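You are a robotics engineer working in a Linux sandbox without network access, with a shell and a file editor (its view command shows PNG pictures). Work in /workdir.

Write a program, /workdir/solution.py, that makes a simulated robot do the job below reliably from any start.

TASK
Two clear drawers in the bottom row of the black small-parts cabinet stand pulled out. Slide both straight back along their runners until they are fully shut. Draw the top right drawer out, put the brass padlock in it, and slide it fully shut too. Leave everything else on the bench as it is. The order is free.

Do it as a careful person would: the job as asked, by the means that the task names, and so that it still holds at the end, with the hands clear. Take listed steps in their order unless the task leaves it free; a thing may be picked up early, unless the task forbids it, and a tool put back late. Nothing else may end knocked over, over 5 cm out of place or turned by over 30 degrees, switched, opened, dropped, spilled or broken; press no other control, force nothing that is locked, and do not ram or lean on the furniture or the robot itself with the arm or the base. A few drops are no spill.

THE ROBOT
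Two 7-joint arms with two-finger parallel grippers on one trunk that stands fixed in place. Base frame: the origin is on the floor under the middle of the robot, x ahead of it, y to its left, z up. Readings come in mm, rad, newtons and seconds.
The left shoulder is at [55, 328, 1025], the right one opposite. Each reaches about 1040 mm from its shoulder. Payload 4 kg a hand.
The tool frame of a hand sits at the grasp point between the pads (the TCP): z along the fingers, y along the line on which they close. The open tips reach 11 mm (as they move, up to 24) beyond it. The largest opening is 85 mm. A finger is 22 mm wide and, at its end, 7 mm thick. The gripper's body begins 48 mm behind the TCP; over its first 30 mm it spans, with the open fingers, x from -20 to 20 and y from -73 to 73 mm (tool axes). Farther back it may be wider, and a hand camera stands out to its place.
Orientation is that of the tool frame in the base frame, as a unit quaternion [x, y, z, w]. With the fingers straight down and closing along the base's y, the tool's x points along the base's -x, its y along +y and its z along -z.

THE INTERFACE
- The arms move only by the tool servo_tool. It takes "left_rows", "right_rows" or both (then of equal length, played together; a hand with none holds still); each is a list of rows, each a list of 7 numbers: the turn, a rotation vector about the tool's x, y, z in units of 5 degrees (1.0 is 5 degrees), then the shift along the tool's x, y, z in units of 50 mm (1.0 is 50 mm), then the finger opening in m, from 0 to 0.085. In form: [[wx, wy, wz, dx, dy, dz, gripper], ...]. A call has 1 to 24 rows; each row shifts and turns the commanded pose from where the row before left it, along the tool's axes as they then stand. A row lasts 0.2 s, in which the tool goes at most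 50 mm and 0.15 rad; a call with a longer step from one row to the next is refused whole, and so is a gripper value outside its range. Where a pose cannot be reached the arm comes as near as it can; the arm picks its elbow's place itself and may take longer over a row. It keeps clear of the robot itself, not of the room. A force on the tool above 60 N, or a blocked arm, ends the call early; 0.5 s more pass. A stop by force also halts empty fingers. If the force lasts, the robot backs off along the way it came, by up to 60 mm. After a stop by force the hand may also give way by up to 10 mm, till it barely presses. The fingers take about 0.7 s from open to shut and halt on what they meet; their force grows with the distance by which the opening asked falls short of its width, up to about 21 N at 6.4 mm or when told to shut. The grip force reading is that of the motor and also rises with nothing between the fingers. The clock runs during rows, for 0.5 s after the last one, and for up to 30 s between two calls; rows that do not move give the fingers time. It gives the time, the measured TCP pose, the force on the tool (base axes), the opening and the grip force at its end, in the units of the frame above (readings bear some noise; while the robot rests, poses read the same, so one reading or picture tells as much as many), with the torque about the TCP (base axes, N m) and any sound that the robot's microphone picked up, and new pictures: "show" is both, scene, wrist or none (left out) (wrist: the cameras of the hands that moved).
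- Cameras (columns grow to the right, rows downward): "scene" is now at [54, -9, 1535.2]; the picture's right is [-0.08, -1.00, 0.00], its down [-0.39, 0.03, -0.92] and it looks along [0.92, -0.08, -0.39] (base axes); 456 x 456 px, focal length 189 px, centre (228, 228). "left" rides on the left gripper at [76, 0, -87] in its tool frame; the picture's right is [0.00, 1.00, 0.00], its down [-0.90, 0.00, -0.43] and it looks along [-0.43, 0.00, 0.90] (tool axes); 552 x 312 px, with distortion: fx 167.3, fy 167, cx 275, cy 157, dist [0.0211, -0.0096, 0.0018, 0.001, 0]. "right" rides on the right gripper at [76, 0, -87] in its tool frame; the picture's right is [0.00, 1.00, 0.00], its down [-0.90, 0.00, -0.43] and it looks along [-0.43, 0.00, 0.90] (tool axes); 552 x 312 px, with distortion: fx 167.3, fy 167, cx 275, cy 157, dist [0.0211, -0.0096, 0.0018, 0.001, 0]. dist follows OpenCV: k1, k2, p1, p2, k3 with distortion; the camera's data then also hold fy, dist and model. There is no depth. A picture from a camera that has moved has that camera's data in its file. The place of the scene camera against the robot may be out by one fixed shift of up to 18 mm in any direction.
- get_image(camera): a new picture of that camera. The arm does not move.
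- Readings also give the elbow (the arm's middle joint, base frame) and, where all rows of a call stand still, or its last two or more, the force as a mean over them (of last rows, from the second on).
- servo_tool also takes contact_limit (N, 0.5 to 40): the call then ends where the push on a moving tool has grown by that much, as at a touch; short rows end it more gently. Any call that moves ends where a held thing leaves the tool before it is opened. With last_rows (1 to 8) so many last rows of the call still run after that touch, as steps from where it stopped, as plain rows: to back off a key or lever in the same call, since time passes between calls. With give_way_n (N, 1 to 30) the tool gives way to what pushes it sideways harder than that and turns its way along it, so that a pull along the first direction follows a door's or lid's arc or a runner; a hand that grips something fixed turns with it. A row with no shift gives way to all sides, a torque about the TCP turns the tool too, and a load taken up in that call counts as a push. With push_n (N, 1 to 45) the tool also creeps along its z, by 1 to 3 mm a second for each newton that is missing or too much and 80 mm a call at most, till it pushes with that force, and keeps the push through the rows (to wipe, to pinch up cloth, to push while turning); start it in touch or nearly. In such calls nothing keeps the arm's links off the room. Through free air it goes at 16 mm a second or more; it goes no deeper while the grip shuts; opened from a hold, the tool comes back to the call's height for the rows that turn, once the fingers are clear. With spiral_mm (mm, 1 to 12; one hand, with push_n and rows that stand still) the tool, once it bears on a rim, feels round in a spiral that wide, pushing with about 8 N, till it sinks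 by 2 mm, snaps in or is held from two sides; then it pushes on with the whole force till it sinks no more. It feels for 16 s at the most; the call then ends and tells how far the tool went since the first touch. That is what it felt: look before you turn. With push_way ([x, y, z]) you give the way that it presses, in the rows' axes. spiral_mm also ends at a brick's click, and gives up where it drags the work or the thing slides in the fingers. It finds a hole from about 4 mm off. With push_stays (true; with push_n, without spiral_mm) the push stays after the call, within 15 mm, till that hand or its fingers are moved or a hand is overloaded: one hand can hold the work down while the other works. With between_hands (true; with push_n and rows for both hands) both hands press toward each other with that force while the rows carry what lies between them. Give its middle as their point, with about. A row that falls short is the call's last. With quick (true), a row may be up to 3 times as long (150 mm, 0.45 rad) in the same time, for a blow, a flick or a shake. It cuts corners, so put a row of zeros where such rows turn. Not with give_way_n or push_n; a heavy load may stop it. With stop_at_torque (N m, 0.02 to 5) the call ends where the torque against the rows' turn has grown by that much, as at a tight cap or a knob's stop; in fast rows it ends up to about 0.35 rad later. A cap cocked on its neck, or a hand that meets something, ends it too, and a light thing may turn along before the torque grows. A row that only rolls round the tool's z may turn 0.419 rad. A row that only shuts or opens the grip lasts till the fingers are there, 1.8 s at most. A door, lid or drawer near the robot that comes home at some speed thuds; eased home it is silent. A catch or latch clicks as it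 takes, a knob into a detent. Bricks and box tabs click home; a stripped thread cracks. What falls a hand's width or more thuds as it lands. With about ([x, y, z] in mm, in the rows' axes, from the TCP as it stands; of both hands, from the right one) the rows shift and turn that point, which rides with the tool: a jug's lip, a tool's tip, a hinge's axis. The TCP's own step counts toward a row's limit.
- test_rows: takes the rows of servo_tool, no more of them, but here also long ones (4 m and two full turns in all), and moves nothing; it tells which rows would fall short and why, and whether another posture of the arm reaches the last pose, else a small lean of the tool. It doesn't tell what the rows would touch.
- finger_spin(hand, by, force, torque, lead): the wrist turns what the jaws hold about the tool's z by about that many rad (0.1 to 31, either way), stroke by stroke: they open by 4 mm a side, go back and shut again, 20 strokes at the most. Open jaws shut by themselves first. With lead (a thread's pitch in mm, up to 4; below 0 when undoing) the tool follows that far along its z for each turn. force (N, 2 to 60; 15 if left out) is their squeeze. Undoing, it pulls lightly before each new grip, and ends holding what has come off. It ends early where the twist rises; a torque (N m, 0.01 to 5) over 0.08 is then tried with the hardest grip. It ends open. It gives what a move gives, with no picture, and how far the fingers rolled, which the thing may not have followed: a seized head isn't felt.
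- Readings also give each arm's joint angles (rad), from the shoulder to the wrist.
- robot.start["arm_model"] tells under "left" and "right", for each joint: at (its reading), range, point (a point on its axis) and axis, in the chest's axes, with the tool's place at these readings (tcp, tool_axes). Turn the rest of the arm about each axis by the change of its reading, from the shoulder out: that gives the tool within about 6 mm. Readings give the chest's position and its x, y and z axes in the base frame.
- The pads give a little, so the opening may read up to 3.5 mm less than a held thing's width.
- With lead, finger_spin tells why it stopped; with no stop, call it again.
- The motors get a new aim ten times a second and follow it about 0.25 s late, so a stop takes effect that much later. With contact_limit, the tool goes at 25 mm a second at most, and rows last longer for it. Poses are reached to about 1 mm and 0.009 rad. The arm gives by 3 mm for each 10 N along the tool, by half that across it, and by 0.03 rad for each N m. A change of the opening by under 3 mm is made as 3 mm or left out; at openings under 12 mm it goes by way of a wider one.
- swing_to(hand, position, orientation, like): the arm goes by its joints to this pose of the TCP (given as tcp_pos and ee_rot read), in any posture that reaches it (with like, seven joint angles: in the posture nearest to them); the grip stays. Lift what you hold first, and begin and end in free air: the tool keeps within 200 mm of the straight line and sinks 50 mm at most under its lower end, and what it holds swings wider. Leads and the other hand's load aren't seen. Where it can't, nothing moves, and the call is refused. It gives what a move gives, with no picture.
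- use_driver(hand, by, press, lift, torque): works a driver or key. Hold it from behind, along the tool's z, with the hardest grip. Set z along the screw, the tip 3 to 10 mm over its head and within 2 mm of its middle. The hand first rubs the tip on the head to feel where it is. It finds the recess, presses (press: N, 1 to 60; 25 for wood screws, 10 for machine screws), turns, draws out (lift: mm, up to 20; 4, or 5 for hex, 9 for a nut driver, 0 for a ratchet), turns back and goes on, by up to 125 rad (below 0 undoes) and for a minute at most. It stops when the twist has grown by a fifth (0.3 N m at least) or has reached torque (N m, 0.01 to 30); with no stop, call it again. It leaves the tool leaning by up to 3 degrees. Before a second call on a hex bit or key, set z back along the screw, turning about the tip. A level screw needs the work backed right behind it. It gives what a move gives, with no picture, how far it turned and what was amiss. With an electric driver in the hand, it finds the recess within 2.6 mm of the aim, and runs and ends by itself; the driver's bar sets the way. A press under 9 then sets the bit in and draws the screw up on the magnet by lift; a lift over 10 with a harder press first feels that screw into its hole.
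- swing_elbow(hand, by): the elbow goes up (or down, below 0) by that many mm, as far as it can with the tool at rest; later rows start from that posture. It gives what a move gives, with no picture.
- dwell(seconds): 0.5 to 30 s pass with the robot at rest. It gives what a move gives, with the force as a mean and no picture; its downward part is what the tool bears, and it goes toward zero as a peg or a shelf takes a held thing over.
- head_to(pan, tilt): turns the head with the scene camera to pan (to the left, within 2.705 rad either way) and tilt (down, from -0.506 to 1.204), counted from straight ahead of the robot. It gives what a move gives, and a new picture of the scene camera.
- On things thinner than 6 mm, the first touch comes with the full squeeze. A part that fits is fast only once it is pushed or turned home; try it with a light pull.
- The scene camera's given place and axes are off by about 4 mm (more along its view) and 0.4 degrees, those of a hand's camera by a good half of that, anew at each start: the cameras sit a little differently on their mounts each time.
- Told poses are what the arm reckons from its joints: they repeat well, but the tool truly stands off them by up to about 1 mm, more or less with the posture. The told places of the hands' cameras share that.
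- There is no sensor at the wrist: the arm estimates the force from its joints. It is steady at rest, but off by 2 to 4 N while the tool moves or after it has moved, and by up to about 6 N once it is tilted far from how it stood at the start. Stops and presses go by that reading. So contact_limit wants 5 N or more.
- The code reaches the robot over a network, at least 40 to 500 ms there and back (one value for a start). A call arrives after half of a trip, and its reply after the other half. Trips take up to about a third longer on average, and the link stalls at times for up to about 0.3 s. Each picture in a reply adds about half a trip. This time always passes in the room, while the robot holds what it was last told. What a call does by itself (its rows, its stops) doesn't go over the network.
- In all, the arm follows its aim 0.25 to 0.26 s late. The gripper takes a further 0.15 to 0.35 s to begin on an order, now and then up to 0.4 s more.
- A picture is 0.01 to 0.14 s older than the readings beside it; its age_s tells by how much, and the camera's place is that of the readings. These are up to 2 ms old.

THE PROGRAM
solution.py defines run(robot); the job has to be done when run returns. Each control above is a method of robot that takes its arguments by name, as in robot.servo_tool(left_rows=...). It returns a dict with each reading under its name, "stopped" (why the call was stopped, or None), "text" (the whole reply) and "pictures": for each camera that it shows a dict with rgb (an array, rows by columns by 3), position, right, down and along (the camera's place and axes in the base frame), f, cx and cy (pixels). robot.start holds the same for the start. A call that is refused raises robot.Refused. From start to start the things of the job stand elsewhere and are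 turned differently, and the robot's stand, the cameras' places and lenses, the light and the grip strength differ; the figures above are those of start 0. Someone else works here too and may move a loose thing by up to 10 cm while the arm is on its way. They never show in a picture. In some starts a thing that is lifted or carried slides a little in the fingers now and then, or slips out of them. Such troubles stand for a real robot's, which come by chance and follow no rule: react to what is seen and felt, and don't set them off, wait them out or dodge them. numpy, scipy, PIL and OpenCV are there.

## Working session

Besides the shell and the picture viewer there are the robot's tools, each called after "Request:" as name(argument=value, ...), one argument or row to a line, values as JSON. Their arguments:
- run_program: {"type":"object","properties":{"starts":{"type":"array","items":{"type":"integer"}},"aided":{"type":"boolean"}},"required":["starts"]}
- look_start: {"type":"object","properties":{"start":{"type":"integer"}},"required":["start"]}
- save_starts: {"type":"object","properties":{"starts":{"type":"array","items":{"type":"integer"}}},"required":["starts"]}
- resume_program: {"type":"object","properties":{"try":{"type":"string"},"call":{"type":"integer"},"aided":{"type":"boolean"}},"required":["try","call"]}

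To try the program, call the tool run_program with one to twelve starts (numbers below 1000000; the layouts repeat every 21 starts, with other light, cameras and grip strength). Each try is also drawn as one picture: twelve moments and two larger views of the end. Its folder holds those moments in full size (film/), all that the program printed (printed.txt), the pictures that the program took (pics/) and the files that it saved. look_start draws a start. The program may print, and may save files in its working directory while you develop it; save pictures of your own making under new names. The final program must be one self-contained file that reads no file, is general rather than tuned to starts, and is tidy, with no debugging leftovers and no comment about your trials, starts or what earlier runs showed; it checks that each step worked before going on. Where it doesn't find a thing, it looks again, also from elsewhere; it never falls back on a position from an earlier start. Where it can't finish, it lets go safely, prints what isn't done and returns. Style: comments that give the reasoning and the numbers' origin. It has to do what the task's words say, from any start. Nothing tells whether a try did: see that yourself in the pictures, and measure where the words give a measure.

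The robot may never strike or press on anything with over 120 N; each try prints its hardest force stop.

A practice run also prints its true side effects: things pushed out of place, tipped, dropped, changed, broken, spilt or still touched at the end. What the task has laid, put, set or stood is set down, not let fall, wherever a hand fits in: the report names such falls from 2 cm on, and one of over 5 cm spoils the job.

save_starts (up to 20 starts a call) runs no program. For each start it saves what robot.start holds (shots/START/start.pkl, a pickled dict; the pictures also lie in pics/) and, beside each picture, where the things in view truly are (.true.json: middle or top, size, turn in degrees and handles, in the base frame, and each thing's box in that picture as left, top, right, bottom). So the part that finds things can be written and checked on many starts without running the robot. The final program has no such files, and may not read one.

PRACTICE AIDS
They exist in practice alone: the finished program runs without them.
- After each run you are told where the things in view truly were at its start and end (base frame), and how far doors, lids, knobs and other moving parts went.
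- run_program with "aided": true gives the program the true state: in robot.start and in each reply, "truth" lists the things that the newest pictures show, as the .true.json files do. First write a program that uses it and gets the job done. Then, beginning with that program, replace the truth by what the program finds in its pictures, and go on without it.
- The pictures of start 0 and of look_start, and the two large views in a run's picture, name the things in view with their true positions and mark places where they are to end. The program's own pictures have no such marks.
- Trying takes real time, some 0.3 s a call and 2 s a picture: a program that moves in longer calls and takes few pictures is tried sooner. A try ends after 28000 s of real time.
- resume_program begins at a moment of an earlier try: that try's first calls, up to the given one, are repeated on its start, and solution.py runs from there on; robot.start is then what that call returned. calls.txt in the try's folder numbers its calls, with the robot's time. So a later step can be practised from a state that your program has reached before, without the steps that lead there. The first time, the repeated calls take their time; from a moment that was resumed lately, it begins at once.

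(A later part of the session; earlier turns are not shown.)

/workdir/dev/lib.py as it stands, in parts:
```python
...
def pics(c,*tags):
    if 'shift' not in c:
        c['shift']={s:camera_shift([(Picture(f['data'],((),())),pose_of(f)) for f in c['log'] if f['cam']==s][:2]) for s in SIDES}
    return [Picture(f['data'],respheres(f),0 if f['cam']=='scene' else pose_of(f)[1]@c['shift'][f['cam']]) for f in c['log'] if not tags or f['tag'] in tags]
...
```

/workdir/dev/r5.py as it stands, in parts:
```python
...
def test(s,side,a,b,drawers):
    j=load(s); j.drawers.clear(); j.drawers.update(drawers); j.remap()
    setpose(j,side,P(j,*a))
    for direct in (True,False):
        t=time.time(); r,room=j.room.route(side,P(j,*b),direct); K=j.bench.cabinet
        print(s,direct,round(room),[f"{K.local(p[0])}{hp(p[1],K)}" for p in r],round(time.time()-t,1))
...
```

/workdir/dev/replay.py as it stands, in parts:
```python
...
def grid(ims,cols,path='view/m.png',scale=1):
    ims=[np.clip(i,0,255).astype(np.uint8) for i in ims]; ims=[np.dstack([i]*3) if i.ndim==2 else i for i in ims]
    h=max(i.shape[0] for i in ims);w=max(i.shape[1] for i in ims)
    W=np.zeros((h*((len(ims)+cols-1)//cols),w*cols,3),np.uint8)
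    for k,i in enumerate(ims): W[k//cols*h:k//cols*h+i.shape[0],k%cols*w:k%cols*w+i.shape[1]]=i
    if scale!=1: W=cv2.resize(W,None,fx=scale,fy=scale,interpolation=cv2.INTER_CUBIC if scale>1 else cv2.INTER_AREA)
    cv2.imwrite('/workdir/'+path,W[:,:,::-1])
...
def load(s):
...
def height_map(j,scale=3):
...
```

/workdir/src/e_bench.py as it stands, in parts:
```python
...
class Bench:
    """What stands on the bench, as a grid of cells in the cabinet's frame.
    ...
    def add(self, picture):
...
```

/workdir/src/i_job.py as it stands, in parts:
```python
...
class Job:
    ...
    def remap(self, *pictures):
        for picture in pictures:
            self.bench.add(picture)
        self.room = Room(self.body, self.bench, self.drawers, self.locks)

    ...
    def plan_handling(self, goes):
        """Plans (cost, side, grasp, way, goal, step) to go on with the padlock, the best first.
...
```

Request:
run_program(
  starts=[100,101,102,103,104,105,106,107,108,110,111,112],
)

```text
start 100: the program ran to its end; ended at 407 s after 126 calls; force stops 0; side effects: none; picture: runs/019_start100/film.png
truly, at the start (base frame, mm): bottom left fixings cabinet drawer middle [900.0, -171.0, 909.0], slid to 100.0 (shut 0.0, open 125.0); bottom second fixings cabinet drawer middle [832.0, -240.0, 909.0], slid to 100.0 (shut 0.0, open 125.0); top right fixings cabinet drawer middle [765.0, -448.0, 1128.0], slid to 0.0 (shut 0.0, open 125.0); padlock middle [947.0, 199.0, 887.0], turned 102.0 degrees; torch middle [458.0, -133.0, 902.0], turned -130.0 degrees; safety goggles middle [629.0, -105.0, 917.0], turned -115.0 degrees; second right fixings cabinet drawer middle [765.0, -448.0, 1055.0], slid to 0.0 (shut 0.0, open 125.0); third right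 fixings cabinet drawer middle [765.0, -448.0, 982.0], slid to 0.0 (shut 0.0, open 125.0)
truly, at the end (base frame, mm): bottom left fixings cabinet drawer middle [971.0, -242.0, 909.0], slid to -0.0 (shut 0.0, open 125.0); bottom second fixings cabinet drawer middle [903.0, -311.0, 909.0], slid to -0.0 (shut 0.0, open 125.0); top right fixings cabinet drawer middle [765.0, -448.0, 1128.0], slid to -0.0 (shut 0.0, open 125.0); padlock middle [744.0, -422.0, 1118.0], turned 46.0 degrees; top right fixings cabinet drawer inside top [767.0, -449.0, 1111.0], turned -135.0 degrees
truly, parts that move: bottom left fixings cabinet drawer slides from 0 (shut) to 125 (open) mm: 100 at the start, -0 to 100 on the way, -0 at the end; bottom second fixings cabinet drawer slides from 0 (shut) to 125 (open) mm: 100 at the start, -0 to 100 on the way, -0 at the end; top right fixings cabinet drawer slides from 0 (shut) to 125 (open) mm: 0 at the start, 0 to 124.8 on the way, -0 at the end; second right fixings cabinet drawer slides from 0 (shut) to 125 (open) mm: 0 at the start, 0 to 0 on the way, 0 at the end; third right fixings cabinet drawer slides from 0 (shut) to 125 (open) mm: 0 at the start, 0 to 0 on the way, 0 at the end; second third fixings cabinet drawer slides from 0 (shut) to 125 (open) mm: 0 at the start, 0 to 0 on the way, 0 at the end; top third fixings cabinet drawer slides from 0 (shut) to 125 (open) mm: 0 at the start, 0 to 0 on the way, 0 at the end; third third fixings cabinet drawer slides from 0 (shut) to 125 (open) mm: 0 at the start, 0 to 0 on the way, 0 at the end

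start 101: the program ran to its end; ended at 337 s after 109 calls; force stops 0; side effects: none; picture: runs/019_start101/film.png
truly, at the start (base frame, mm): bottom left fixings cabinet drawer middle [900.0, -171.0, 909.0], slid to 100.0 (shut 0.0, open 125.0); bottom second fixings cabinet drawer middle [832.0, -240.0, 909.0], slid to 100.0 (shut 0.0, open 125.0); top right fixings cabinet drawer middle [765.0, -448.0, 1128.0], slid to 0.0 (shut 0.0, open 125.0); padlock middle [968.0, 189.0, 887.0], turned -101.0 degrees; torch middle [458.0, -133.0, 902.0], turned -130.0 degrees; safety goggles middle [629.0, -105.0, 917.0], turned -115.0 degrees; second right fixings cabinet drawer middle [765.0, -448.0, 1055.0], slid to 0.0 (shut 0.0, open 125.0); third right fixings cabinet drawer middle [765.0, -448.0, 982.0], slid to 0.0 (shut 0.0, open 125.0)
truly, at the end (base frame, mm): bottom left fixings cabinet drawer middle [971.0, -242.0, 909.0], slid to -0.0 (shut 0.0, open 125.0); bottom second fixings cabinet drawer middle [903.0, -311.0, 909.0], slid to -0.0 (shut 0.0, open 125.0); top right fixings cabinet drawer middle [765.0, -448.0, 1128.0], slid to -0.0 (shut 0.0, open 125.0); padlock middle [759.0, -443.0, 1118.0], turned -135.0 degrees
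truly, parts that move: bottom left fixings cabinet drawer slides from 0 (shut) to 125 (open) mm: 100 at the start, -0 to 100 on the way, -0 at the end; bottom second fixings cabinet drawer slides from 0 (shut) to 125 (open) mm: 100 at the start, -0 to 100 on the way, -0 at the end; top right fixings cabinet drawer slides from 0 (shut) to 125 (open) mm: 0 at the start, 0 to 124.8 on the way, -0 at the end; second right fixings cabinet drawer slides from 0 (shut) to 125 (open) mm: 0 at the start, 0 to 0 on the way, 0 at the end; third right fixings cabinet drawer slides from 0 (shut) to 125 (open) mm: 0 at the start, 0 to 0 on the way, 0 at the end; second third fixings cabinet drawer slides from 0 (shut) to 125 (open) mm: 0 at the start, 0 to 0 on the way, 0 at the end; top third fixings cabinet drawer slides from 0 (shut) to 125 (open) mm: 0 at the start, 0 to 0 on the way, 0 at the end; third third fixings cabinet drawer slides from 0 (shut) to 125 (open) mm: 0 at the start, 0 to 0 on the way, 0 at the end

start 102: the program ran to its end; ended at 376 s after 121 calls; force stops 0; side effects: none; picture: runs/019_start102/film.png
truly, at the start (base frame, mm): bottom left fixings cabinet drawer middle [908.0, -35.0, 909.0], slid to 100.0 (shut 0.0, open 125.0); bottom second fixings cabinet drawer middle [908.0, -132.0, 909.0], slid to 100.0 (shut 0.0, open 125.0); top right fixings cabinet drawer middle [1008.0, -326.0, 1128.0], slid to 0.0 (shut 0.0, open 125.0); padlock middle [789.0, 288.0, 887.0], turned -71.0 degrees; torch middle [568.0, -320.0, 902.0], turned -85.0 degrees; pencil middle [498.0, 200.0, 884.0], turned -75.0 degrees; seventeen millimetre socket middle [598.0, 380.0, 902.0], turned 60.0 degrees; thirteen millimetre socket middle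 [598.0, 420.0, 902.0], turned 30.0 degrees; eight millimetre socket middle [598.0, 460.0, 902.0], turned 0.0 degrees; safety goggles middle [669.0, -179.0, 917.0], turned -70.0 degrees; spring clamp middle [689.0, 395.0, 892.0], turned -100.0 degrees; mug middle [618.0, 60.0, 927.0], turned -60.0 degrees; tape measure middle [728.0, 180.0, 913.0], turned -40.0 degrees
truly, at the end (base frame, mm): bottom left fixings cabinet drawer middle [1008.0, -34.0, 909.0], slid to -0.0 (shut 0.0, open 125.0); bottom second fixings cabinet drawer middle [1008.0, -132.0, 909.0], slid to -0.0 (shut 0.0, open 125.0); top right fixings cabinet drawer middle [1008.0, -326.0, 1128.0], slid to -0.0 (shut 0.0, open 125.0); padlock middle [1013.0, -324.0, 1118.0], turned -91.0 degrees; top right fixings cabinet drawer inside top [1010.0, -326.0, 1111.0], turned -90.0 degrees
truly, parts that move: bottom left fixings cabinet drawer slides from 0 (shut) to 125 (open) mm: 100 at the start, -0 to 100 on the way, -0 at the end; bottom second fixings cabinet drawer slides from 0 (shut) to 125 (open) mm: 100 at the start, -0 to 100 on the way, -0 at the end; top right fixings cabinet drawer slides from 0 (shut) to 125 (open) mm: 0 at the start, 0 to 124.8 on the way, -0 at the end; top third fixings cabinet drawer slides from 0 (shut) to 125 (open) mm: 0 at the start, 0 to 0 on the way, 0 at the end; top second fixings cabinet drawer slides from 0 (shut) to 125 (open) mm: 0 at the start, 0 to 0 on the way, 0 at the end; second third fixings cabinet drawer slides from 0 (shut) to 125 (open) mm: 0 at the start, 0 to 0 on the way, 0 at the end; second second fixings cabinet drawer slides from 0 (shut) to 125 (open) mm: 0 at the start, 0 to 0 on the way, 0 at the end; third third fixings cabinet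 drawer slides from 0 (shut) to 125 (open) mm: 0 at the start, 0 to 0 on the way, 0 at the end

start 103: the program did not end by itself; ended at 230 s after 70 calls; force stops 0; side effects: none; picture: runs/019_start103/film.png
truly, at the start (base frame, mm): bottom left fixings cabinet drawer middle [900.0, -30.0, 909.0], slid to 100.0 (shut 0.0, open 125.0); bottom second fixings cabinet drawer middle [832.0, -99.0, 909.0], slid to 100.0 (shut 0.0, open 125.0); top right fixings cabinet drawer middle [765.0, -306.0, 1128.0], slid to 0.0 (shut 0.0, open 125.0); padlock middle [971.0, 322.0, 887.0], turned 143.0 degrees; top right fixings cabinet drawer inside top [767.0, -308.0, 1111.0], turned -135.0 degrees; second right fixings cabinet drawer middle [765.0, -306.0, 1055.0], slid to 0.0 (shut 0.0, open 125.0); torch middle [458.0, 8.0, 902.0], turned -130.0 degrees; third right fixings cabinet drawer middle [765.0, -306.0, 982.0], slid to 0.0 (shut 0.0, open 125.0); safety goggles middle [629.0, 36.0, 917.0], turned -115.0 degrees
truly, at the end (base frame, mm): bottom left fixings cabinet drawer middle [971.0, -101.0, 909.0], slid to -0.0 (shut 0.0, open 125.0); bottom second fixings cabinet drawer middle [903.0, -169.0, 909.0], slid to -0.0 (shut 0.0, open 125.0); top right fixings cabinet drawer middle [677.0, -218.0, 1128.0], slid to 124.8 (shut 0.0, open 125.0); padlock middle [687.0, 243.0, 887.0], turned 144.0 degrees; top right fixings cabinet drawer inside top [678.0, -219.0, 1111.0], turned -135.0 degrees; mug middle [784.0, 220.0, 927.0], turned -105.0 degrees; pencil middle [798.0, 404.0, 884.0], turned -120.0 degrees; safety goggles middle [629.0, 36.0, 917.0], turned -115.0 degrees; tape measure middle [946.0, 228.0, 913.0], turned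 -85.0 degrees; torch middle [458.0, 8.0, 902.0], turned -130.0 degrees; seventeen millimetre socket middle [974.0, 482.0, 902.0], turned 15.0 degrees; thirteen millimetre socket middle [1003.0, 511.0, 902.0], turned -15.0 degrees; spring clamp middle [1071.0, 407.0, 892.0], turned -145.0 degrees
truly, parts that move: bottom left fixings cabinet drawer slides from 0 (shut) to 125 (open) mm: 100 at the start, -0 to 100 on the way, -0 at the end; bottom second fixings cabinet drawer slides from 0 (shut) to 125 (open) mm: 100 at the start, -0 to 100 on the way, -0 at the end; top right fixings cabinet drawer slides from 0 (shut) to 125 (open) mm: 0 at the start, 0 to 124.8 on the way, 124.8 at the end; second right fixings cabinet drawer slides from 0 (shut) to 125 (open) mm: 0 at the start, 0 to 0 on the way, 0 at the end; third right fixings cabinet drawer slides from 0 (shut) to 125 (open) mm: 0 at the start, 0 to 0 on the way, 0 at the end; second third fixings cabinet drawer slides from 0 (shut) to 125 (open) mm: 0 at the start, 0 to 0 on the way, 0 at the end; top third fixings cabinet drawer slides from 0 (shut) to 125 (open) mm: 0 at the start, 0 to 0 on the way, 0 at the end; third third fixings cabinet drawer slides from 0 (shut) to 125 (open) mm: 0 at the start, 0 to 0 on the way, 0 at the end

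start 104: the program ran to its end; ended at 472 s after 153 calls; force stops 0; side effects: pencil was pushed out of place; picture: runs/019_start104/film.png
truly, at the start (base frame, mm): bottom left fixings cabinet drawer middle [908.0, -135.0, 909.0], slid to 100.0 (shut 0.0, open 125.0); bottom second fixings cabinet drawer middle [908.0, -232.0, 909.0], slid to 100.0 (shut 0.0, open 125.0); top right fixings cabinet drawer middle [1008.0, -426.0, 1128.0], slid to 0.0 (shut 0.0, open 125.0); padlock middle [673.0, 210.0, 887.0], turned -138.0 degrees; top right fixings cabinet drawer inside top [1010.0, -426.0, 1111.0], turned -90.0 degrees; torch middle [568.0, -420.0, 902.0], turned -85.0 degrees; thirteen millimetre socket middle [598.0, 320.0, 902.0], turned 30.0 degrees; eight millimetre socket middle [598.0, 360.0, 902.0], turned 0.0 degrees; seventeen millimetre socket middle [598.0, 280.0, 902.0], turned 60.0 degrees; safety goggles middle [669.0, -279.0, 917.0], turned -70.0 degrees; pencil middle [598.0, 164.0, 884.0], turned -75.0 degrees
truly, at the end (base frame, mm): bottom left fixings cabinet drawer middle [1008.0, -135.0, 909.0], slid to -0.0 (shut 0.0, open 125.0); bottom second fixings cabinet drawer middle [1008.0, -232.0, 909.0], slid to -0.0 (shut 0.0, open 125.0); top right fixings cabinet drawer middle [1008.0, -426.0, 1128.0], slid to -0.0 (shut 0.0, open 125.0); padlock middle [987.0, -426.0, 1118.0], turned 90.0 degrees; top right fixings cabinet drawer inside top [1010.0, -426.0, 1111.0], turned -90.0 degrees
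truly, parts that move: bottom left fixings cabinet drawer slides from 0 (shut) to 125 (open) mm: 100 at the start, -0 to 100 on the way, -0 at the end; bottom second fixings cabinet drawer slides from 0 (shut) to 125 (open) mm: 100 at the start, -0 to 100 on the way, -0 at the end; top right fixings cabinet drawer slides from 0 (shut) to 125 (open) mm: 0 at the start, 0 to 124.8 on the way, -0 at the end; top third fixings cabinet drawer slides from 0 (shut) to 125 (open) mm: 0 at the start, 0 to 0 on the way, 0 at the end; top second fixings cabinet drawer slides from 0 (shut) to 125 (open) mm: 0 at the start, 0 to 0 on the way, 0 at the end; second third fixings cabinet drawer slides from 0 (shut) to 125 (open) mm: 0 at the start, 0 to 0 on the way, 0 at the end; second second fixings cabinet drawer slides from 0 (shut) to 125 (open) mm: 0 at the start, 0 to 0 on the way, 0 at the end; third third fixings cabinet drawer slides from 0 (shut) to 125 (open) mm: 0 at the start, 0 to 0 on the way, 0 at the end

start 105: the program ran to its end; ended at 326 s after 101 calls; force stops 0; side effects: none; picture: runs/019_start105/film.png
truly, at the start (base frame, mm): bottom left fixings cabinet drawer middle [900.0, -101.0, 909.0], slid to 100.0 (shut 0.0, open 125.0); bottom second fixings cabinet drawer middle [832.0, -169.0, 909.0], slid to 100.0 (shut 0.0, open 125.0); top right fixings cabinet drawer middle [765.0, -377.0, 1128.0], slid to 0.0 (shut 0.0, open 125.0); padlock middle [870.0, 272.0, 887.0], turned 134.0 degrees; top right fixings cabinet drawer inside top [767.0, -378.0, 1111.0], turned -135.0 degrees; second right fixings cabinet drawer middle [765.0, -377.0, 1055.0], slid to 0.0 (shut 0.0, open 125.0); third right fixings cabinet drawer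 middle [765.0, -377.0, 982.0], slid to 0.0 (shut 0.0, open 125.0); top third fixings cabinet drawer middle [834.0, -309.0, 1128.0], slid to 0.0 (shut 0.0, open 125.0); second third fixings cabinet drawer middle [834.0, -309.0, 1055.0], slid to 0.0 (shut 0.0, open 125.0); bottom right fixings cabinet drawer middle [765.0, -377.0, 909.0], slid to 0.0 (shut 0.0, open 125.0); torch middle [458.0, -62.0, 902.0], turned -130.0 degrees; third third fixings cabinet drawer middle [834.0, -309.0, 982.0], slid to 0.0 (shut 0.0, open 125.0); folding rule middle [872.0, -278.0, 1197.0], turned -137.0 degrees; safety goggles middle [629.0, -34.0, 917.0], turned -115.0 degrees; bottom third fixings cabinet drawer middle [834.0, -309.0, 909.0], slid to 0.0 (shut 0.0, open 125.0); top second fixings cabinet drawer middle [903.0, -240.0, 1128.0], slid to 0.0 (shut 0.0, open 125.0)
truly, at the end (base frame, mm): bottom left fixings cabinet drawer middle [971.0, -171.0, 909.0], slid to -0.0 (shut 0.0, open 125.0); bottom second fixings cabinet drawer middle [903.0, -240.0, 909.0], slid to -0.0 (shut 0.0, open 125.0); top right fixings cabinet drawer middle [765.0, -377.0, 1128.0], slid to -0.0 (shut 0.0, open 125.0); padlock middle [745.0, -356.0, 1118.0], turned 45.0 degrees
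truly, parts that move: bottom left fixings cabinet drawer slides from 0 (shut) to 125 (open) mm: 100 at the start, -0 to 100 on the way, -0 at the end; bottom second fixings cabinet drawer slides from 0 (shut) to 125 (open) mm: 100 at the start, -0 to 100 on the way, -0 at the end; top right fixings cabinet drawer slides from 0 (shut) to 125 (open) mm: 0 at the start, 0 to 124.8 on the way, -0 at the end; second right fixings cabinet drawer slides from 0 (shut) to 125 (open) mm: 0 at the start, 0 to 0 on the way, 0 at the end; third right fixings cabinet drawer slides from 0 (shut) to 125 (open) mm: 0 at the start, 0 to 0 on the way, 0 at the end; top third fixings cabinet drawer slides from 0 (shut) to 125 (open) mm: 0 at the start, 0 to 0 on the way, 0 at the end; second third fixings cabinet drawer slides from 0 (shut) to 125 (open) mm: 0 at the start, 0 to 0 on the way, 0 at the end; bottom right fixings cabinet drawer slides from 0 (shut) to 125 (open) mm: 0 at the start, 0 to 0 on the way, 0 at the end

start 106: the program ran to its end; ended at 381 s after 119 calls; force stops 0; side effects: none; picture: runs/019_start106/film.png
truly, at the start (base frame, mm): bottom left fixings cabinet drawer middle [908.0, -35.0, 909.0], slid to 100.0 (shut 0.0, open 125.0); bottom second fixings cabinet drawer middle [908.0, -132.0, 909.0], slid to 100.0 (shut 0.0, open 125.0); top right fixings cabinet drawer middle [1008.0, -326.0, 1128.0], slid to 0.0 (shut 0.0, open 125.0); padlock middle [654.0, 254.0, 887.0], turned 38.0 degrees; top right fixings cabinet drawer inside top [1010.0, -326.0, 1111.0], turned -90.0 degrees; torch middle [568.0, -320.0, 902.0], turned -85.0 degrees; seventeen millimetre socket middle [598.0, 380.0, 902.0], turned 60.0 degrees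; thirteen millimetre socket middle [598.0, 420.0, 902.0], turned 30.0 degrees; pencil middle [564.0, 200.0, 884.0], turned -75.0 degrees; eight millimetre socket middle [598.0, 460.0, 902.0], turned 0.0 degrees; safety goggles middle [669.0, -179.0, 917.0], turned -70.0 degrees
truly, at the end (base frame, mm): bottom left fixings cabinet drawer middle [1008.0, -34.0, 909.0], slid to -0.0 (shut 0.0, open 125.0); bottom second fixings cabinet drawer middle [1008.0, -132.0, 909.0], slid to -0.0 (shut 0.0, open 125.0); top right fixings cabinet drawer middle [1008.0, -326.0, 1128.0], slid to -0.0 (shut 0.0, open 125.0); padlock middle [980.0, -324.0, 1118.0], turned 91.0 degrees; top right fixings cabinet drawer inside top [1010.0, -326.0, 1111.0], turned -90.0 degrees
truly, parts that move: bottom left fixings cabinet drawer slides from 0 (shut) to 125 (open) mm: 100 at the start, -0 to 100 on the way, -0 at the end; bottom second fixings cabinet drawer slides from 0 (shut) to 125 (open) mm: 100 at the start, -0 to 100 on the way, -0 at the end; top right fixings cabinet drawer slides from 0 (shut) to 125 (open) mm: 0 at the start, 0 to 124.8 on the way, -0 at the end; top third fixings cabinet drawer slides from 0 (shut) to 125 (open) mm: 0 at the start, 0 to 0 on the way, 0 at the end; top second fixings cabinet drawer slides from 0 (shut) to 125 (open) mm: 0 at the start, 0 to 0 on the way, 0 at the end; second third fixings cabinet drawer slides from 0 (shut) to 125 (open) mm: 0 at the start, 0 to 0 on the way, 0 at the end; second second fixings cabinet drawer slides from 0 (shut) to 125 (open) mm: 0 at the start, 0 to 0 on the way, 0 at the end; third third fixings cabinet drawer slides from 0 (shut) to 125 (open) mm: 0 at the start, 0 to 0 on the way, 0 at the end

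start 107: the program ran to its end; ended at 347 s after 100 calls; force stops 0; side effects: none; picture: runs/019_start107/film.png
truly, at the start (base frame, mm): bottom left fixings cabinet drawer middle [830.0, -454.0, 909.0], slid to 100.0 (shut 0.0, open 125.0); bottom second fixings cabinet drawer middle [761.0, -523.0, 909.0], slid to 100.0 (shut 0.0, open 125.0); top right fixings cabinet drawer middle [695.0, -731.0, 1128.0], slid to 0.0 (shut 0.0, open 125.0); padlock middle [948.0, -88.0, 887.0], turned -159.0 degrees; torch middle [388.0, -416.0, 902.0], turned -130.0 degrees; safety goggles middle [559.0, -388.0, 917.0], turned -115.0 degrees
truly, at the end (base frame, mm): bottom left fixings cabinet drawer middle [900.0, -525.0, 909.0], slid to -0.0 (shut 0.0, open 125.0); bottom second fixings cabinet drawer middle [832.0, -594.0, 909.0], slid to -0.0 (shut 0.0, open 125.0); top right fixings cabinet drawer middle [695.0, -731.0, 1128.0], slid to -0.0 (shut 0.0, open 125.0); padlock middle [684.0, -728.0, 1118.0], turned -140.0 degrees
truly, parts that move: bottom left fixings cabinet drawer slides from 0 (shut) to 125 (open) mm: 100 at the start, -0 to 100 on the way, -0 at the end; bottom second fixings cabinet drawer slides from 0 (shut) to 125 (open) mm: 100 at the start, -0 to 100 on the way, -0 at the end; top right fixings cabinet drawer slides from 0 (shut) to 125 (open) mm: 0 at the start, 0 to 124.8 on the way, -0 at the end; top third fixings cabinet drawer slides from 0 (shut) to 125 (open) mm: 0 at the start, 0 to 0 on the way, 0 at the end; second third fixings cabinet drawer slides from 0 (shut) to 125 (open) mm: 0 at the start, 0 to 0 on the way, 0 at the end; top second fixings cabinet drawer slides from 0 (shut) to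 125 (open) mm: 0 at the start, 0 to 0 on the way, 0 at the end; second second fixings cabinet drawer slides from 0 (shut) to 125 (open) mm: 0 at the start, 0 to 0 on the way, 0 at the end; third third fixings cabinet drawer slides from 0 (shut) to 125 (open) mm: 0 at the start, 0 to 0 on the way, 0 at the end

start 108: the program ran to its end; ended at 379 s after 109 calls; force stops 0; side effects: none; picture: runs/019_start108/film.png
truly, at the start (base frame, mm): bottom left fixings cabinet drawer middle [830.0, -101.0, 909.0], slid to 100.0 (shut 0.0, open 125.0); bottom second fixings cabinet drawer middle [761.0, -169.0, 909.0], slid to 100.0 (shut 0.0, open 125.0); top right fixings cabinet drawer middle [695.0, -377.0, 1128.0], slid to 0.0 (shut 0.0, open 125.0); padlock middle [957.0, 319.0, 887.0], turned -151.0 degrees; second right fixings cabinet drawer middle [695.0, -377.0, 1055.0], slid to 0.0 (shut 0.0, open 125.0); torch middle [388.0, -62.0, 902.0], turned -130.0 degrees; third right fixings cabinet drawer middle [695.0, -377.0, 982.0], slid to 0.0 (shut 0.0, open 125.0); top third fixings cabinet drawer middle [763.0, -309.0, 1128.0], slid to 0.0 (shut 0.0, open 125.0); bottom right fixings cabinet drawer middle [695.0, -377.0, 909.0], slid to 0.0 (shut 0.0, open 125.0); second third fixings cabinet drawer middle [763.0, -309.0, 1055.0], slid to 0.0 (shut 0.0, open 125.0); safety goggles middle [559.0, -34.0, 917.0], turned -115.0 degrees; third third fixings cabinet drawer middle [763.0, -309.0, 982.0], slid to 0.0 (shut 0.0, open 125.0); folding rule middle [801.0, -278.0, 1197.0], turned -137.0 degrees; bottom third fixings cabinet drawer middle [763.0, -309.0, 909.0], slid to 0.0 (shut 0.0, open 125.0)
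truly, at the end (base frame, mm): bottom left fixings cabinet drawer middle [900.0, -171.0, 909.0], slid to -0.0 (shut 0.0, open 125.0); bottom second fixings cabinet drawer middle [832.0, -240.0, 909.0], slid to -0.0 (shut 0.0, open 125.0); top right fixings cabinet drawer middle [695.0, -377.0, 1128.0], slid to -0.0 (shut 0.0, open 125.0); padlock middle [679.0, -357.0, 1118.0], turned 46.0 degrees
truly, parts that move: bottom left fixings cabinet drawer slides from 0 (shut) to 125 (open) mm: 100 at the start, -0 to 100 on the way, -0 at the end; bottom second fixings cabinet drawer slides from 0 (shut) to 125 (open) mm: 100 at the start, -0 to 100 on the way, -0 at the end; top right fixings cabinet drawer slides from 0 (shut) to 125 (open) mm: 0 at the start, 0 to 124.8 on the way, -0 at the end; second right fixings cabinet drawer slides from 0 (shut) to 125 (open) mm: 0 at the start, 0 to 0 on the way, 0 at the end; third right fixings cabinet drawer slides from 0 (shut) to 125 (open) mm: 0 at the start, 0 to 0 on the way, 0 at the end; top third fixings cabinet drawer slides from 0 (shut) to 125 (open) mm: 0 at the start, 0 to 0 on the way, 0 at the end; bottom right fixings cabinet drawer slides from 0 (shut) to 125 (open) mm: 0 at the start, 0 to 0 on the way, 0 at the end; second third fixings cabinet drawer slides from 0 (shut) to 125 (open) mm: 0 at the start, 0 to 0 on the way, 0 at the end

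start 110: the program ran to its end; ended at 338 s after 113 calls; force stops 0; side effects: none; picture: runs/019_start110/film.png
truly, at the start (base frame, mm): bottom left fixings cabinet drawer middle [908.0, -135.0, 909.0], slid to 100.0 (shut 0.0, open 125.0); bottom second fixings cabinet drawer middle [908.0, -232.0, 909.0], slid to 100.0 (shut 0.0, open 125.0); top right fixings cabinet drawer middle [1008.0, -426.0, 1128.0], slid to 0.0 (shut 0.0, open 125.0); padlock middle [638.0, 92.0, 887.0], turned 90.0 degrees; top right fixings cabinet drawer inside top [1010.0, -426.0, 1111.0], turned -90.0 degrees; torch middle [568.0, -420.0, 902.0], turned -85.0 degrees; thirteen millimetre socket middle [598.0, 320.0, 902.0], turned 30.0 degrees; eight millimetre socket middle [598.0, 360.0, 902.0], turned 0.0 degrees; seventeen millimetre socket middle [598.0, 280.0, 902.0], turned 60.0 degrees; safety goggles middle [669.0, -279.0, 917.0], turned -70.0 degrees; pencil middle [535.0, 100.0, 884.0], turned -75.0 degrees; spring clamp middle [726.0, 295.0, 892.0], turned -100.0 degrees; wooden mallet middle [695.0, 620.0, 910.0], turned -88.0 degrees
truly, at the end (base frame, mm): bottom left fixings cabinet drawer middle [1008.0, -135.0, 909.0], slid to -0.0 (shut 0.0, open 125.0); bottom second fixings cabinet drawer middle [1008.0, -232.0, 909.0], slid to -0.0 (shut 0.0, open 125.0); top right fixings cabinet drawer middle [1008.0, -426.0, 1128.0], slid to -0.0 (shut 0.0, open 125.0); padlock middle [972.0, -426.0, 1118.0], turned 81.0 degrees
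truly, parts that move: bottom left fixings cabinet drawer slides from 0 (shut) to 125 (open) mm: 100 at the start, -0 to 100 on the way, -0 at the end; bottom second fixings cabinet drawer slides from 0 (shut) to 125 (open) mm: 100 at the start, -0 to 100 on the way, -0 at the end; top right fixings cabinet drawer slides from 0 (shut) to 125 (open) mm: 0 at the start, 0 to 124.8 on the way, -0 at the end; top third fixings cabinet drawer slides from 0 (shut) to 125 (open) mm: 0 at the start, 0 to 0 on the way, 0 at the end; top second fixings cabinet drawer slides from 0 (shut) to 125 (open) mm: 0 at the start, 0 to 0 on the way, 0 at the end; second third fixings cabinet drawer slides from 0 (shut) to 125 (open) mm: 0 at the start, 0 to 0 on the way, 0 at the end; second second fixings cabinet drawer slides from 0 (shut) to 125 (open) mm: 0 at the start, 0 to 0 on the way, 0 at the end; third third fixings cabinet drawer slides from 0 (shut) to 125 (open) mm: 0 at the start, 0 to 0 on the way, 0 at the end

start 111: the program ran to its end; ended at 328 s after 104 calls; force stops 0; side effects: none; picture: runs/019_start111/film.png
truly, at the start (base frame, mm): bottom left fixings cabinet drawer middle [908.0, 65.0, 909.0], slid to 100.0 (shut 0.0, open 125.0); bottom second fixings cabinet drawer middle [908.0, -32.0, 909.0], slid to 100.0 (shut 0.0, open 125.0); top right fixings cabinet drawer middle [1008.0, -226.0, 1128.0], slid to 0.0 (shut 0.0, open 125.0); padlock middle [677.0, 339.0, 887.0], turned -81.0 degrees; top right fixings cabinet drawer inside top [1010.0, -226.0, 1111.0], turned -90.0 degrees; torch middle [568.0, -220.0, 902.0], turned -85.0 degrees; pencil middle [598.0, 340.0, 884.0], turned -75.0 degrees; seventeen millimetre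 socket middle [598.0, 480.0, 902.0], turned 60.0 degrees; thirteen millimetre socket middle [598.0, 520.0, 902.0], turned 30.0 degrees; eight millimetre socket middle [598.0, 560.0, 902.0], turned 0.0 degrees; mug middle [718.0, 200.0, 927.0], turned -60.0 degrees; safety goggles middle [669.0, -79.0, 917.0], turned -70.0 degrees
truly, at the end (base frame, mm): bottom left fixings cabinet drawer middle [1008.0, 65.0, 909.0], slid to -0.0 (shut 0.0, open 125.0); bottom second fixings cabinet drawer middle [1008.0, -32.0, 909.0], slid to -0.0 (shut 0.0, open 125.0); top right fixings cabinet drawer middle [1008.0, -226.0, 1128.0], slid to -0.0 (shut 0.0, open 125.0); padlock middle [1002.0, -225.0, 1118.0], turned -90.0 degrees; top right fixings cabinet drawer inside top [1010.0, -226.0, 1111.0], turned -90.0 degrees
truly, parts that move: bottom left fixings cabinet drawer slides from 0 (shut) to 125 (open) mm: 100 at the start, -0 to 100 on the way, -0 at the end; bottom second fixings cabinet drawer slides from 0 (shut) to 125 (open) mm: 100 at the start, -0 to 100 on the way, -0 at the end; top right fixings cabinet drawer slides from 0 (shut) to 125 (open) mm: 0 at the start, 0 to 124.8 on the way, -0 at the end; second third fixings cabinet drawer slides from 0 (shut) to 125 (open) mm: 0 at the start, 0 to 0 on the way, 0 at the end; top third fixings cabinet drawer slides from 0 (shut) to 125 (open) mm: 0 at the start, 0 to 0 on the way, 0 at the end; second second fixings cabinet drawer slides from 0 (shut) to 125 (open) mm: 0 at the start, 0 to 0 on the way, 0 at the end; top second fixings cabinet drawer slides from 0 (shut) to 125 (open) mm: 0 at the start, 0 to 0 on the way, 0 at the end; third third fixings cabinet drawer slides from 0 (shut) to 125 (open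) mm: 0 at the start, 0 to 0 on the way, 0 at the end

start 112: the program ran to its end; ended at 325 s after 101 calls; force stops 0; side effects: none; picture: runs/019_start112/film.png
truly, at the start (base frame, mm): bottom left fixings cabinet drawer middle [908.0, 165.0, 909.0], slid to 100.0 (shut 0.0, open 125.0); bottom second fixings cabinet drawer middle [908.0, 68.0, 909.0], slid to 100.0 (shut 0.0, open 125.0); top right fixings cabinet drawer middle [1008.0, -126.0, 1128.0], slid to 0.0 (shut 0.0, open 125.0); padlock middle [599.0, 463.0, 887.0], turned -147.0 degrees; pencil middle [499.0, 400.0, 884.0], turned -75.0 degrees; mug middle [619.0, 260.0, 927.0], turned -60.0 degrees; torch middle [568.0, -120.0, 902.0], turned -85.0 degrees; seventeen millimetre socket middle [598.0, 580.0, 902.0], turned 60.0 degrees; tape measure middle [729.0, 380.0, 913.0], turned -40.0 degrees; thirteen millimetre socket middle [598.0, 620.0, 902.0], turned 30.0 degrees
truly, at the end (base frame, mm): bottom left fixings cabinet drawer middle [1008.0, 165.0, 909.0], slid to -0.0 (shut 0.0, open 125.0); bottom second fixings cabinet drawer middle [1008.0, 68.0, 909.0], slid to -0.0 (shut 0.0, open 125.0); top right fixings cabinet drawer middle [1008.0, -126.0, 1128.0], slid to -0.0 (shut 0.0, open 125.0); padlock middle [976.0, -125.0, 1118.0], turned 89.0 degrees
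truly, parts that move: bottom left fixings cabinet drawer slides from 0 (shut) to 125 (open) mm: 100 at the start, -0 to 100 on the way, -0 at the end; bottom second fixings cabinet drawer slides from 0 (shut) to 125 (open) mm: 100 at the start, -0 to 100 on the way, -0 at the end; top right fixings cabinet drawer slides from 0 (shut) to 125 (open) mm: 0 at the start, 0 to 124.8 on the way, -0 at the end; second second fixings cabinet drawer slides from 0 (shut) to 125 (open) mm: 0 at the start, 0 to 0 on the way, 0 at the end; top second fixings cabinet drawer slides from 0 (shut) to 125 (open) mm: 0 at the start, 0 to 0 on the way, 0 at the end; second third fixings cabinet drawer slides from 0 (shut) to 125 (open) mm: 0 at the start, 0 to 0 on the way, 0 at the end; top third fixings cabinet drawer slides from 0 (shut) to 125 (open) mm: 0 at the start, 0 to 0 on the way, 0 at the end; third second fixings cabinet drawer slides from 0 (shut) to 125 (open) mm: 0 at the start, 0 to 0 on the way, 0 at the end
```

```bash
cd /workdir; python dev/brief.py 019 | cut -c1-760; echo; tail -n 8 runs/019_start103/trace.txt | cut -c1-220; cat runs/019_start103/printed.txt | tail; tail -n 4 runs/019_start103/calls.txt; ls runs/019_start103
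```

```text
019_start100 cab(z881.,-44.6,0.87) SS see(-448,244,-168:0.76) see(-448,243,-167:0.94) pull !plan(26a;7s) pick l(180,p45,o62) gl0.96 rest([-160 300 ],140) !rooms(35,18,hz2) SLIP[-449.5  241.9   34. ] SLIP[-449.1  241.8   53.9] see(-440,250,-146:0.96) !plan(36a;7s) pick l(170,p45,o67) gl0.96 rest([-160 300 ],140) !rooms(21,17,hz2) see(-161,302,141:0.95) !plan(13i;1s) pick r(180,p30,o62) gl0.87 drawer !rooms(25,24,hz11) IN shut[3,3] <c>
019_start101 cab(z879.9,-44.5,0.88) SS see(-443,242,-12:0.83) see(-441,242,-9:0.92) pull !plan(24a;5s) pick l(0,p45,o62) gl0.96 rest([-230 300 ],340) !rooms(20,18,hz3) see(-230,301,-20:0.98) !plan(9i;1s) pick r(0,p30,o62) gl0.95 drawer !rooms(25,16,hz8) IN shut[3,3] <c>
019_start102 cab(z877.5,0.6,0.87) SS see(-463,154,20:0.63) see(-463,154,19:0.97) pull !plan(26a;13s) pick l(0,p65,o62) gl0.98 MISS see(-383,98,12:0.90) !plan(37a;7s) pick l(-10,p65,o67) gl0.99 rest([-195 195 ],20) !rooms(13,24,hz3) see(-195,195,18:0.97) !plan(11i;1s) pick r(0,p75,o62) gl0.93 drawer !rooms(45,33,hz4) IN shut[3,3] <c>
019_start103 cab(z880.7,-45.2,0.88) SS see(-456,227,-128:0.70) see(-456,227,-129:0.85) pull !around(26>21) !plan(52a;6s) pick l(103,p30,o85) gl0.92 rest([-195 370 ],220) !rooms(9,17,hz2)
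019_start104 cab(z878.3,-0.4,0.86) SS see(-501,274,-48:0.66) see(-501,275,-49:0.96) pull !plan(19a;8s) pick l(0,p65,o62) gl0.96 rest([-195 300 ],320) !rooms(20,39,hz3) SLIP[-421.5  336.6   64.7] <thud> see(-463,334,-46:0.96) !plan(22a;12s) pick l(0,p65,o62) gl0.96 rest([-195 300 ],320) !rooms(23,29,hz1) see(-191,298,-40:0.94) !plan(6i;1s) pick r(180,p95,o62) gl0.97 MISS see(-230,260,-42:0.96) !plan(34a;14s) pick r(90,p55,o84) gl0.97 rest([-195 300 ],320) !rooms(37,32,hz0) see(-196,301,-41:0.96) !plan(6i;0s) pick r(180,p95,o62) gl0.89 drawer !rooms(35,33,hz5) IN shut[3,3] <c>
019_start105 cab(z881.5,-44.8,0.87) SS see(-400,309,-137:0.72) see(-398,309,-137:0.94) pull !plan(26a;10s) pick l(90,p55,o84) gl0.95 rest([-160 370 ],220) !rooms(26,31,hz3) see(-160,370,-141:0.85) !plan(7i;1s) pick l(180,p95,o62) gl0.76 drawer !rooms(38,34,hz6) IN shut[3,3] <c>
019_start106 cab(z879.2,0.2,0.86) SS see(-422,272,129:0.59) see(-421,272,129:0.98) pull !plan(28a;6s) pick l(180,p55,o62) gl0.98 rest([-510 300 ],260) !rooms(22,22,hz0) SLIP[-421.4  273.5   33.1] see(-421,274,153:0.98) !plan(33a;9s) !plan(33a;7s) pick l(180,p55,o62) gl0.97 rest([-90 370 ],160) !rooms(38,18,hz2) see(-92,369,160:0.88) !plan(10i;1s) pick r(180,p95,o62) gl0.90 drawer !rooms(16,30,hz8) IN shut[3,3] <c>
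019_start107 cab(z879.4,-45.5,0.88) SS see(-492,216,-71:0.75) see(-492,217,-70:0.93) pull !plan(29a;9s) pick r(90,p45,o73) gl0.94 rest([-230 300 ],300) !rooms(20,19,hz3) see(-227,299,-61:0.97) !plan(11i;1s) pick r(0,p30,o62) gl0.87 drawer !rooms(25,25,hz11) IN shut[3,3] <c>
019_start108 cab(z879.4,-44.8,0.88) SS see(-536,240,-64:0.72) see(-535,239,-64:0.92) pull !around(9>4) !plan(24a;10s) pick l(90,p45,o84) gl0.97 rest([-230 335 ],300) !rooms(14,19,hz1) see(-231,334,-62:0.92) !plan(7i;1s) pick l(180,p95,o62) gl0.86 drawer !rooms(46,29,hz6) IN shut[3,3] <c>
019_start110 cab(z877.6,0.1,0.87) SS see(-374,283,-179:0.71) see(-374,283,-180:0.98) pull !plan(23i;9s) pick r(180,p75,o62) gl0.98 drawer !rooms(5,17,hz7) SLIP[-166.8   75.1  100.3] see(-198,119,178:0.95) !plan(13i;0s) pick r(180,p65,o62) gl0.94 MISS see(-130,50,177:0.78) !plan(11i;1s) pick r(180,p30,o62) gl0.89 drawer !rooms(25,33,hz4) IN shut[3,3] <c>
019_start111 cab(z879.7,-0.2,0.87) SS see(-416,272,10:0.72) see(-414,273,8:0.96) pull !plan(31a;16s) pick l(0,p55,o62) gl0.95 rest([-475 195 ],40) !rooms(30,29,hz0) see(-476,195,39:0.95) !plan(20i;0s) pick r(0,p30,o62) gl0.93 drawer !rooms(23,28,hz13) IN shut[3,3] <c>
019_start112 cab(z878.3,-0.6,0.88) SS see(-452,349,-59:0.75) see(-451,349,-58:0.98) pull !plan(35a;8s) pick l(180,p55,o62) gl0.99 rest([-125 370 ],180) !rooms(29,28,hz5) see(-127,371,180:0.94) !plan(14i;1s) pick r(180,p85,o62) gl0.95 drawer !rooms(25,24,hz11) IN shut[3,3] <c>

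 lay_aside left G(turn103,p30,o85) [[-438.2  245.7   45.4]h19p30,[-437.6  247.4   50.4]h19p30,[-342.2  381.1   50.4]h18p30,[-178.3  392.7   50.4]h18p30,[-178.8  391.1   45.4]h18p30] L([-195.  370.],220) t=216.1
  !rooms(9,17,hz2)
  set_down left G(turn103,p30,o85) [-181.6  382.8   20.4]h18p30 t=221.9
   . play l True tip[-185.7  367.7   19.8]h18p30 w64.4 F[ 1.4  2.4 -2.4]   t=223.6
   . play l False tip[-186.2  367.3    9.6]h18p30 w64.4 F[ 0.5  1.6 -0.2] left hand): the force on the tool changed by  t=225.5
   . play l False tip[-185.9  367.7    9.5]h18p30 w64.4 F[0.5 1.1 0.3] left hand): the force on the tool changed by  t=226.8
   . grip l 85.30 tip[-184.1  373.5   13. ]h18p30 w85.3 F[ 0.7  0.8 -0.5]   t=228.0
 -> lay_aside True
67 226.8 s servo_tool
68 228.0 s servo_tool
69 229.2 s servo_tool
70 230.4 s servo_tool
calls.txt
film
film.png
pics
printed.txt
solution.py
trace.txt
```

```bash
cd /workdir && wc -c runs/019_start103/printed.txt; ls -la --time-style=full-iso runs/019_start103 runs/019_start102 runs/019_start104 | cut -c24-; free -m; nproc; cat /sys/fs/cgroup/memory.max /sys/fs/cgroup/memory.peak /sys/fs/cgroup/memory.events 2>&1; dmesg 2>/dev/null | tail -3; cat > /tmp/m.py <<'EOF'
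exec(open('/workdir/dev/r5.py').read().split("test(82")[0])
import resource
j=load(82); print(resource.getrusage(0).ru_maxrss/1e3)
test(82,'left',(-108.9,391.3,93.2,18,30),(-76.7,437.6,172.3,32,72),{(3,3):125})
print(resource.getrusage(0).ru_maxrss/1e3)
EOF
python /tmp/m.py
```

```text
0 runs/019_start103/printed.txt


nt    4096 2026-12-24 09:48:29.901399020 +0000 .
nt    4096 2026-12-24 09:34:16.349399020 +0000 ..
nt    2582 1970-01-01 00:00:00.000000000 +0000 calls.txt
nt    4096 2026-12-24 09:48:29.817399020 +0000 film
nt 1151344 1970-01-01 00:00:00.000000000 +0000 film.png
nt    4096 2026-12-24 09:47:00.879833244 +0000 pics
nt       0 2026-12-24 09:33:39.125399020 +0000 printed.txt
nt   80489 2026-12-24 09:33:38.557941912 +0000 solution.py
nt 9628562 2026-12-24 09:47:39.617399020 +0000 state.pkl
nt    6557 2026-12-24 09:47:39.617399020 +0000 trace.txt



nt    4096 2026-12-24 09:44:02.117399020 +0000 .
nt    4096 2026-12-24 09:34:16.349399020 +0000 ..
nt    1455 1970-01-01 00:00:00.000000000 +0000 calls.txt
nt    4096 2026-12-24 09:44:01.621399020 +0000 film
nt 1073554 1970-01-01 00:00:00.000000000 +0000 film.png
nt    4096 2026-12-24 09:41:54.400529320 +0000 pics
nt       0 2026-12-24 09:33:34.263320044 +0000 printed.txt
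nt   80489 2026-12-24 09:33:33.773399020 +0000 solution.py
nt    3271 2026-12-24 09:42:30.593399020 +0000 trace.txt



nt     4096 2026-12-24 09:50:50.673399020 +0000 .
nt     4096 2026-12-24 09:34:16.349399020 +0000 ..
nt     3307 1970-01-01 00:00:00.000000000 +0000 calls.txt
nt     4096 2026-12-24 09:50:50.605399020 +0000 film
nt  1138144 1970-01-01 00:00:00.000000000 +0000 film.png
nt     4096 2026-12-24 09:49:25.554740520 +0000 pics
nt        0 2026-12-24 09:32:57.849399020 +0000 printed.txt
nt    80489 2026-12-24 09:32:57.376797662 +0000 solution.py
nt 11783308 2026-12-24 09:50:11.441399020 +0000 state.pkl
nt     9171 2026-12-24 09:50:11.441399020 +0000 trace.txt
               total        used        free      shared  buff/cache   available
Mem:            3984         334        3484          13         384        3649
Swap:              0           0           0
2
cat: /sys/fs/cgroup/memory.max: No such file or directory
cat: /sys/fs/cgroup/memory.peak: No such file or directory
cat: /sys/fs/cgroup/memory.events: No such file or directory
198.78
82 True 50 ['[-76.7 437.6 172.3]h32p72'] 0.0
82 False 74 ['[-76.7 437.6 232.3]h32p35', '[-76.7 437.6 172.3]h32p72'] 1.4
334.532
```

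View /workdir/runs/019_start104/film.png

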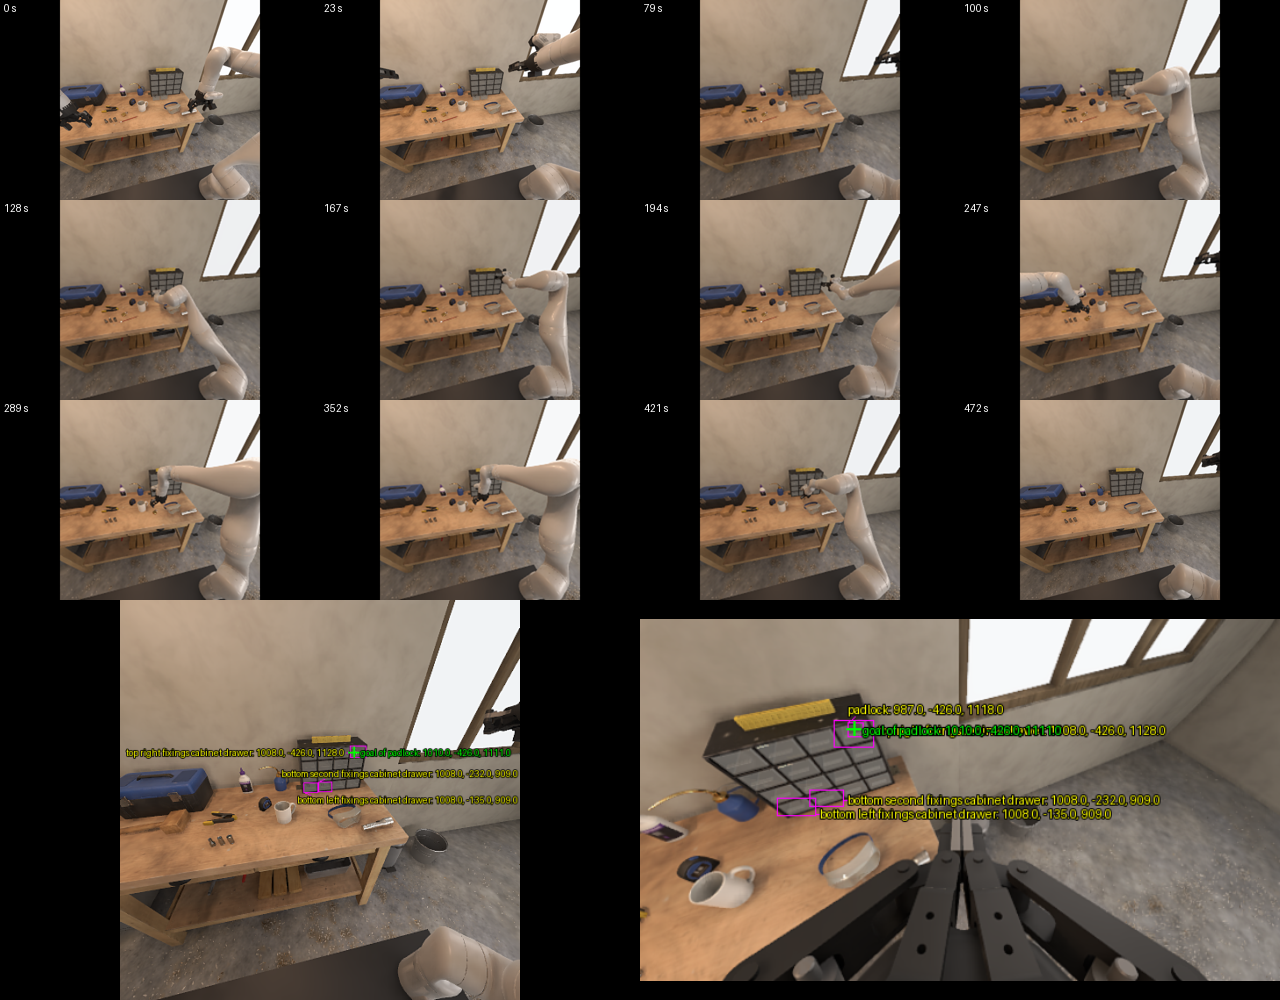

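```bash
cd /workdir && grep -A6 "lay_aside" runs/019_start104/trace.txt | head -12 | cut -c1-260; cat > /tmp/m.py <<'EOF'
exec(open('/workdir/dev/replay.py').read())
import resource
j=load(104); P=j.pics()
print(len(P),[p.camera for p in P])
b=Bench(j.bench.cabinet)
print(resource.getrusage(0).ru_maxrss/1e3)
for p in P[2:10]:
    if p.camera!='scene': b.add(p)
print(resource.getrusage(0).ru_maxrss/1e3)
j.bench=b; j.locks=j.locks[:1]; j.remap()
im=height_map(j,4)[:, 200:900]
grid([im]+[P[9].rgb, P[9].wood*255],1)
list(itertools.islice(j.plan_handling(0),1))
print(resource.getrusage(0).ru_maxrss/1e3)
EOF
python /tmp/m.py
```

```text
 lay_aside left G(turn0,p65,o62) [[-510.6  283.7   52.2]h-48p65,[-519.7  291.9   87.2]h-48p65,[-371.8  375.5   87.2]h-44p65,[-211.3  319.6   87.2]h-40p65,[-203.5  310.2   52.2]h-40p65] L([-195.  300.],320) t=215.5
  !rooms(20,39,hz3)
  . play l False tip[-421.5  336.6   64.7]h-46p65 w0.0 F[ 0.3  0.  -1.5] left hand): the held thing left the tool; th ['heard: thud'] t=219.2
 -> lay_aside False
 . grip l 85.10 tip[-442.8  398.2  161.9]h-19p71 w85.1 F[ 1.1 -1.  -0.3]   t=225.9
 * find_padlocks [[L([-463.1  334.4],-46),0.96],[L([-297.8  237. ],33),0.27],[L([-330.5  231.3],-41),0.20],[L([  7.  317.9],52),0.06]]
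 !plan(22a;12s)
 . grip l 62.30 tip[-442.   395.9  154.8]h-19p71 w62.3 F[ 0.9 -0.8 -0.4]   t=246.7
 pick left G(turn0,p65,o62) t=251.4
  * glance [L([-462.5  333.8],-46),0.96]
--
 lay_aside left G(turn0,p65,o62) [[-472.6  343.6   52.2]h-46p65,[-473.9  344.8   57.2]h-46p65,[-330.6  397.7   57.2]h-43p65,[-204.6  311.5   57.2]h-40p65,[-203.5  310.2   52.2]h-40p65] L([-195.  300.],320) t=263.5
20 ['left', 'right', 'left', 'right', 'scene', 'right', 'right', 'left', 'left', 'left', 'left', 'left', 'left', 'right', 'right', 'right', 'right', 'right', 'right', 'right']
287.552
580.968
580.968
```

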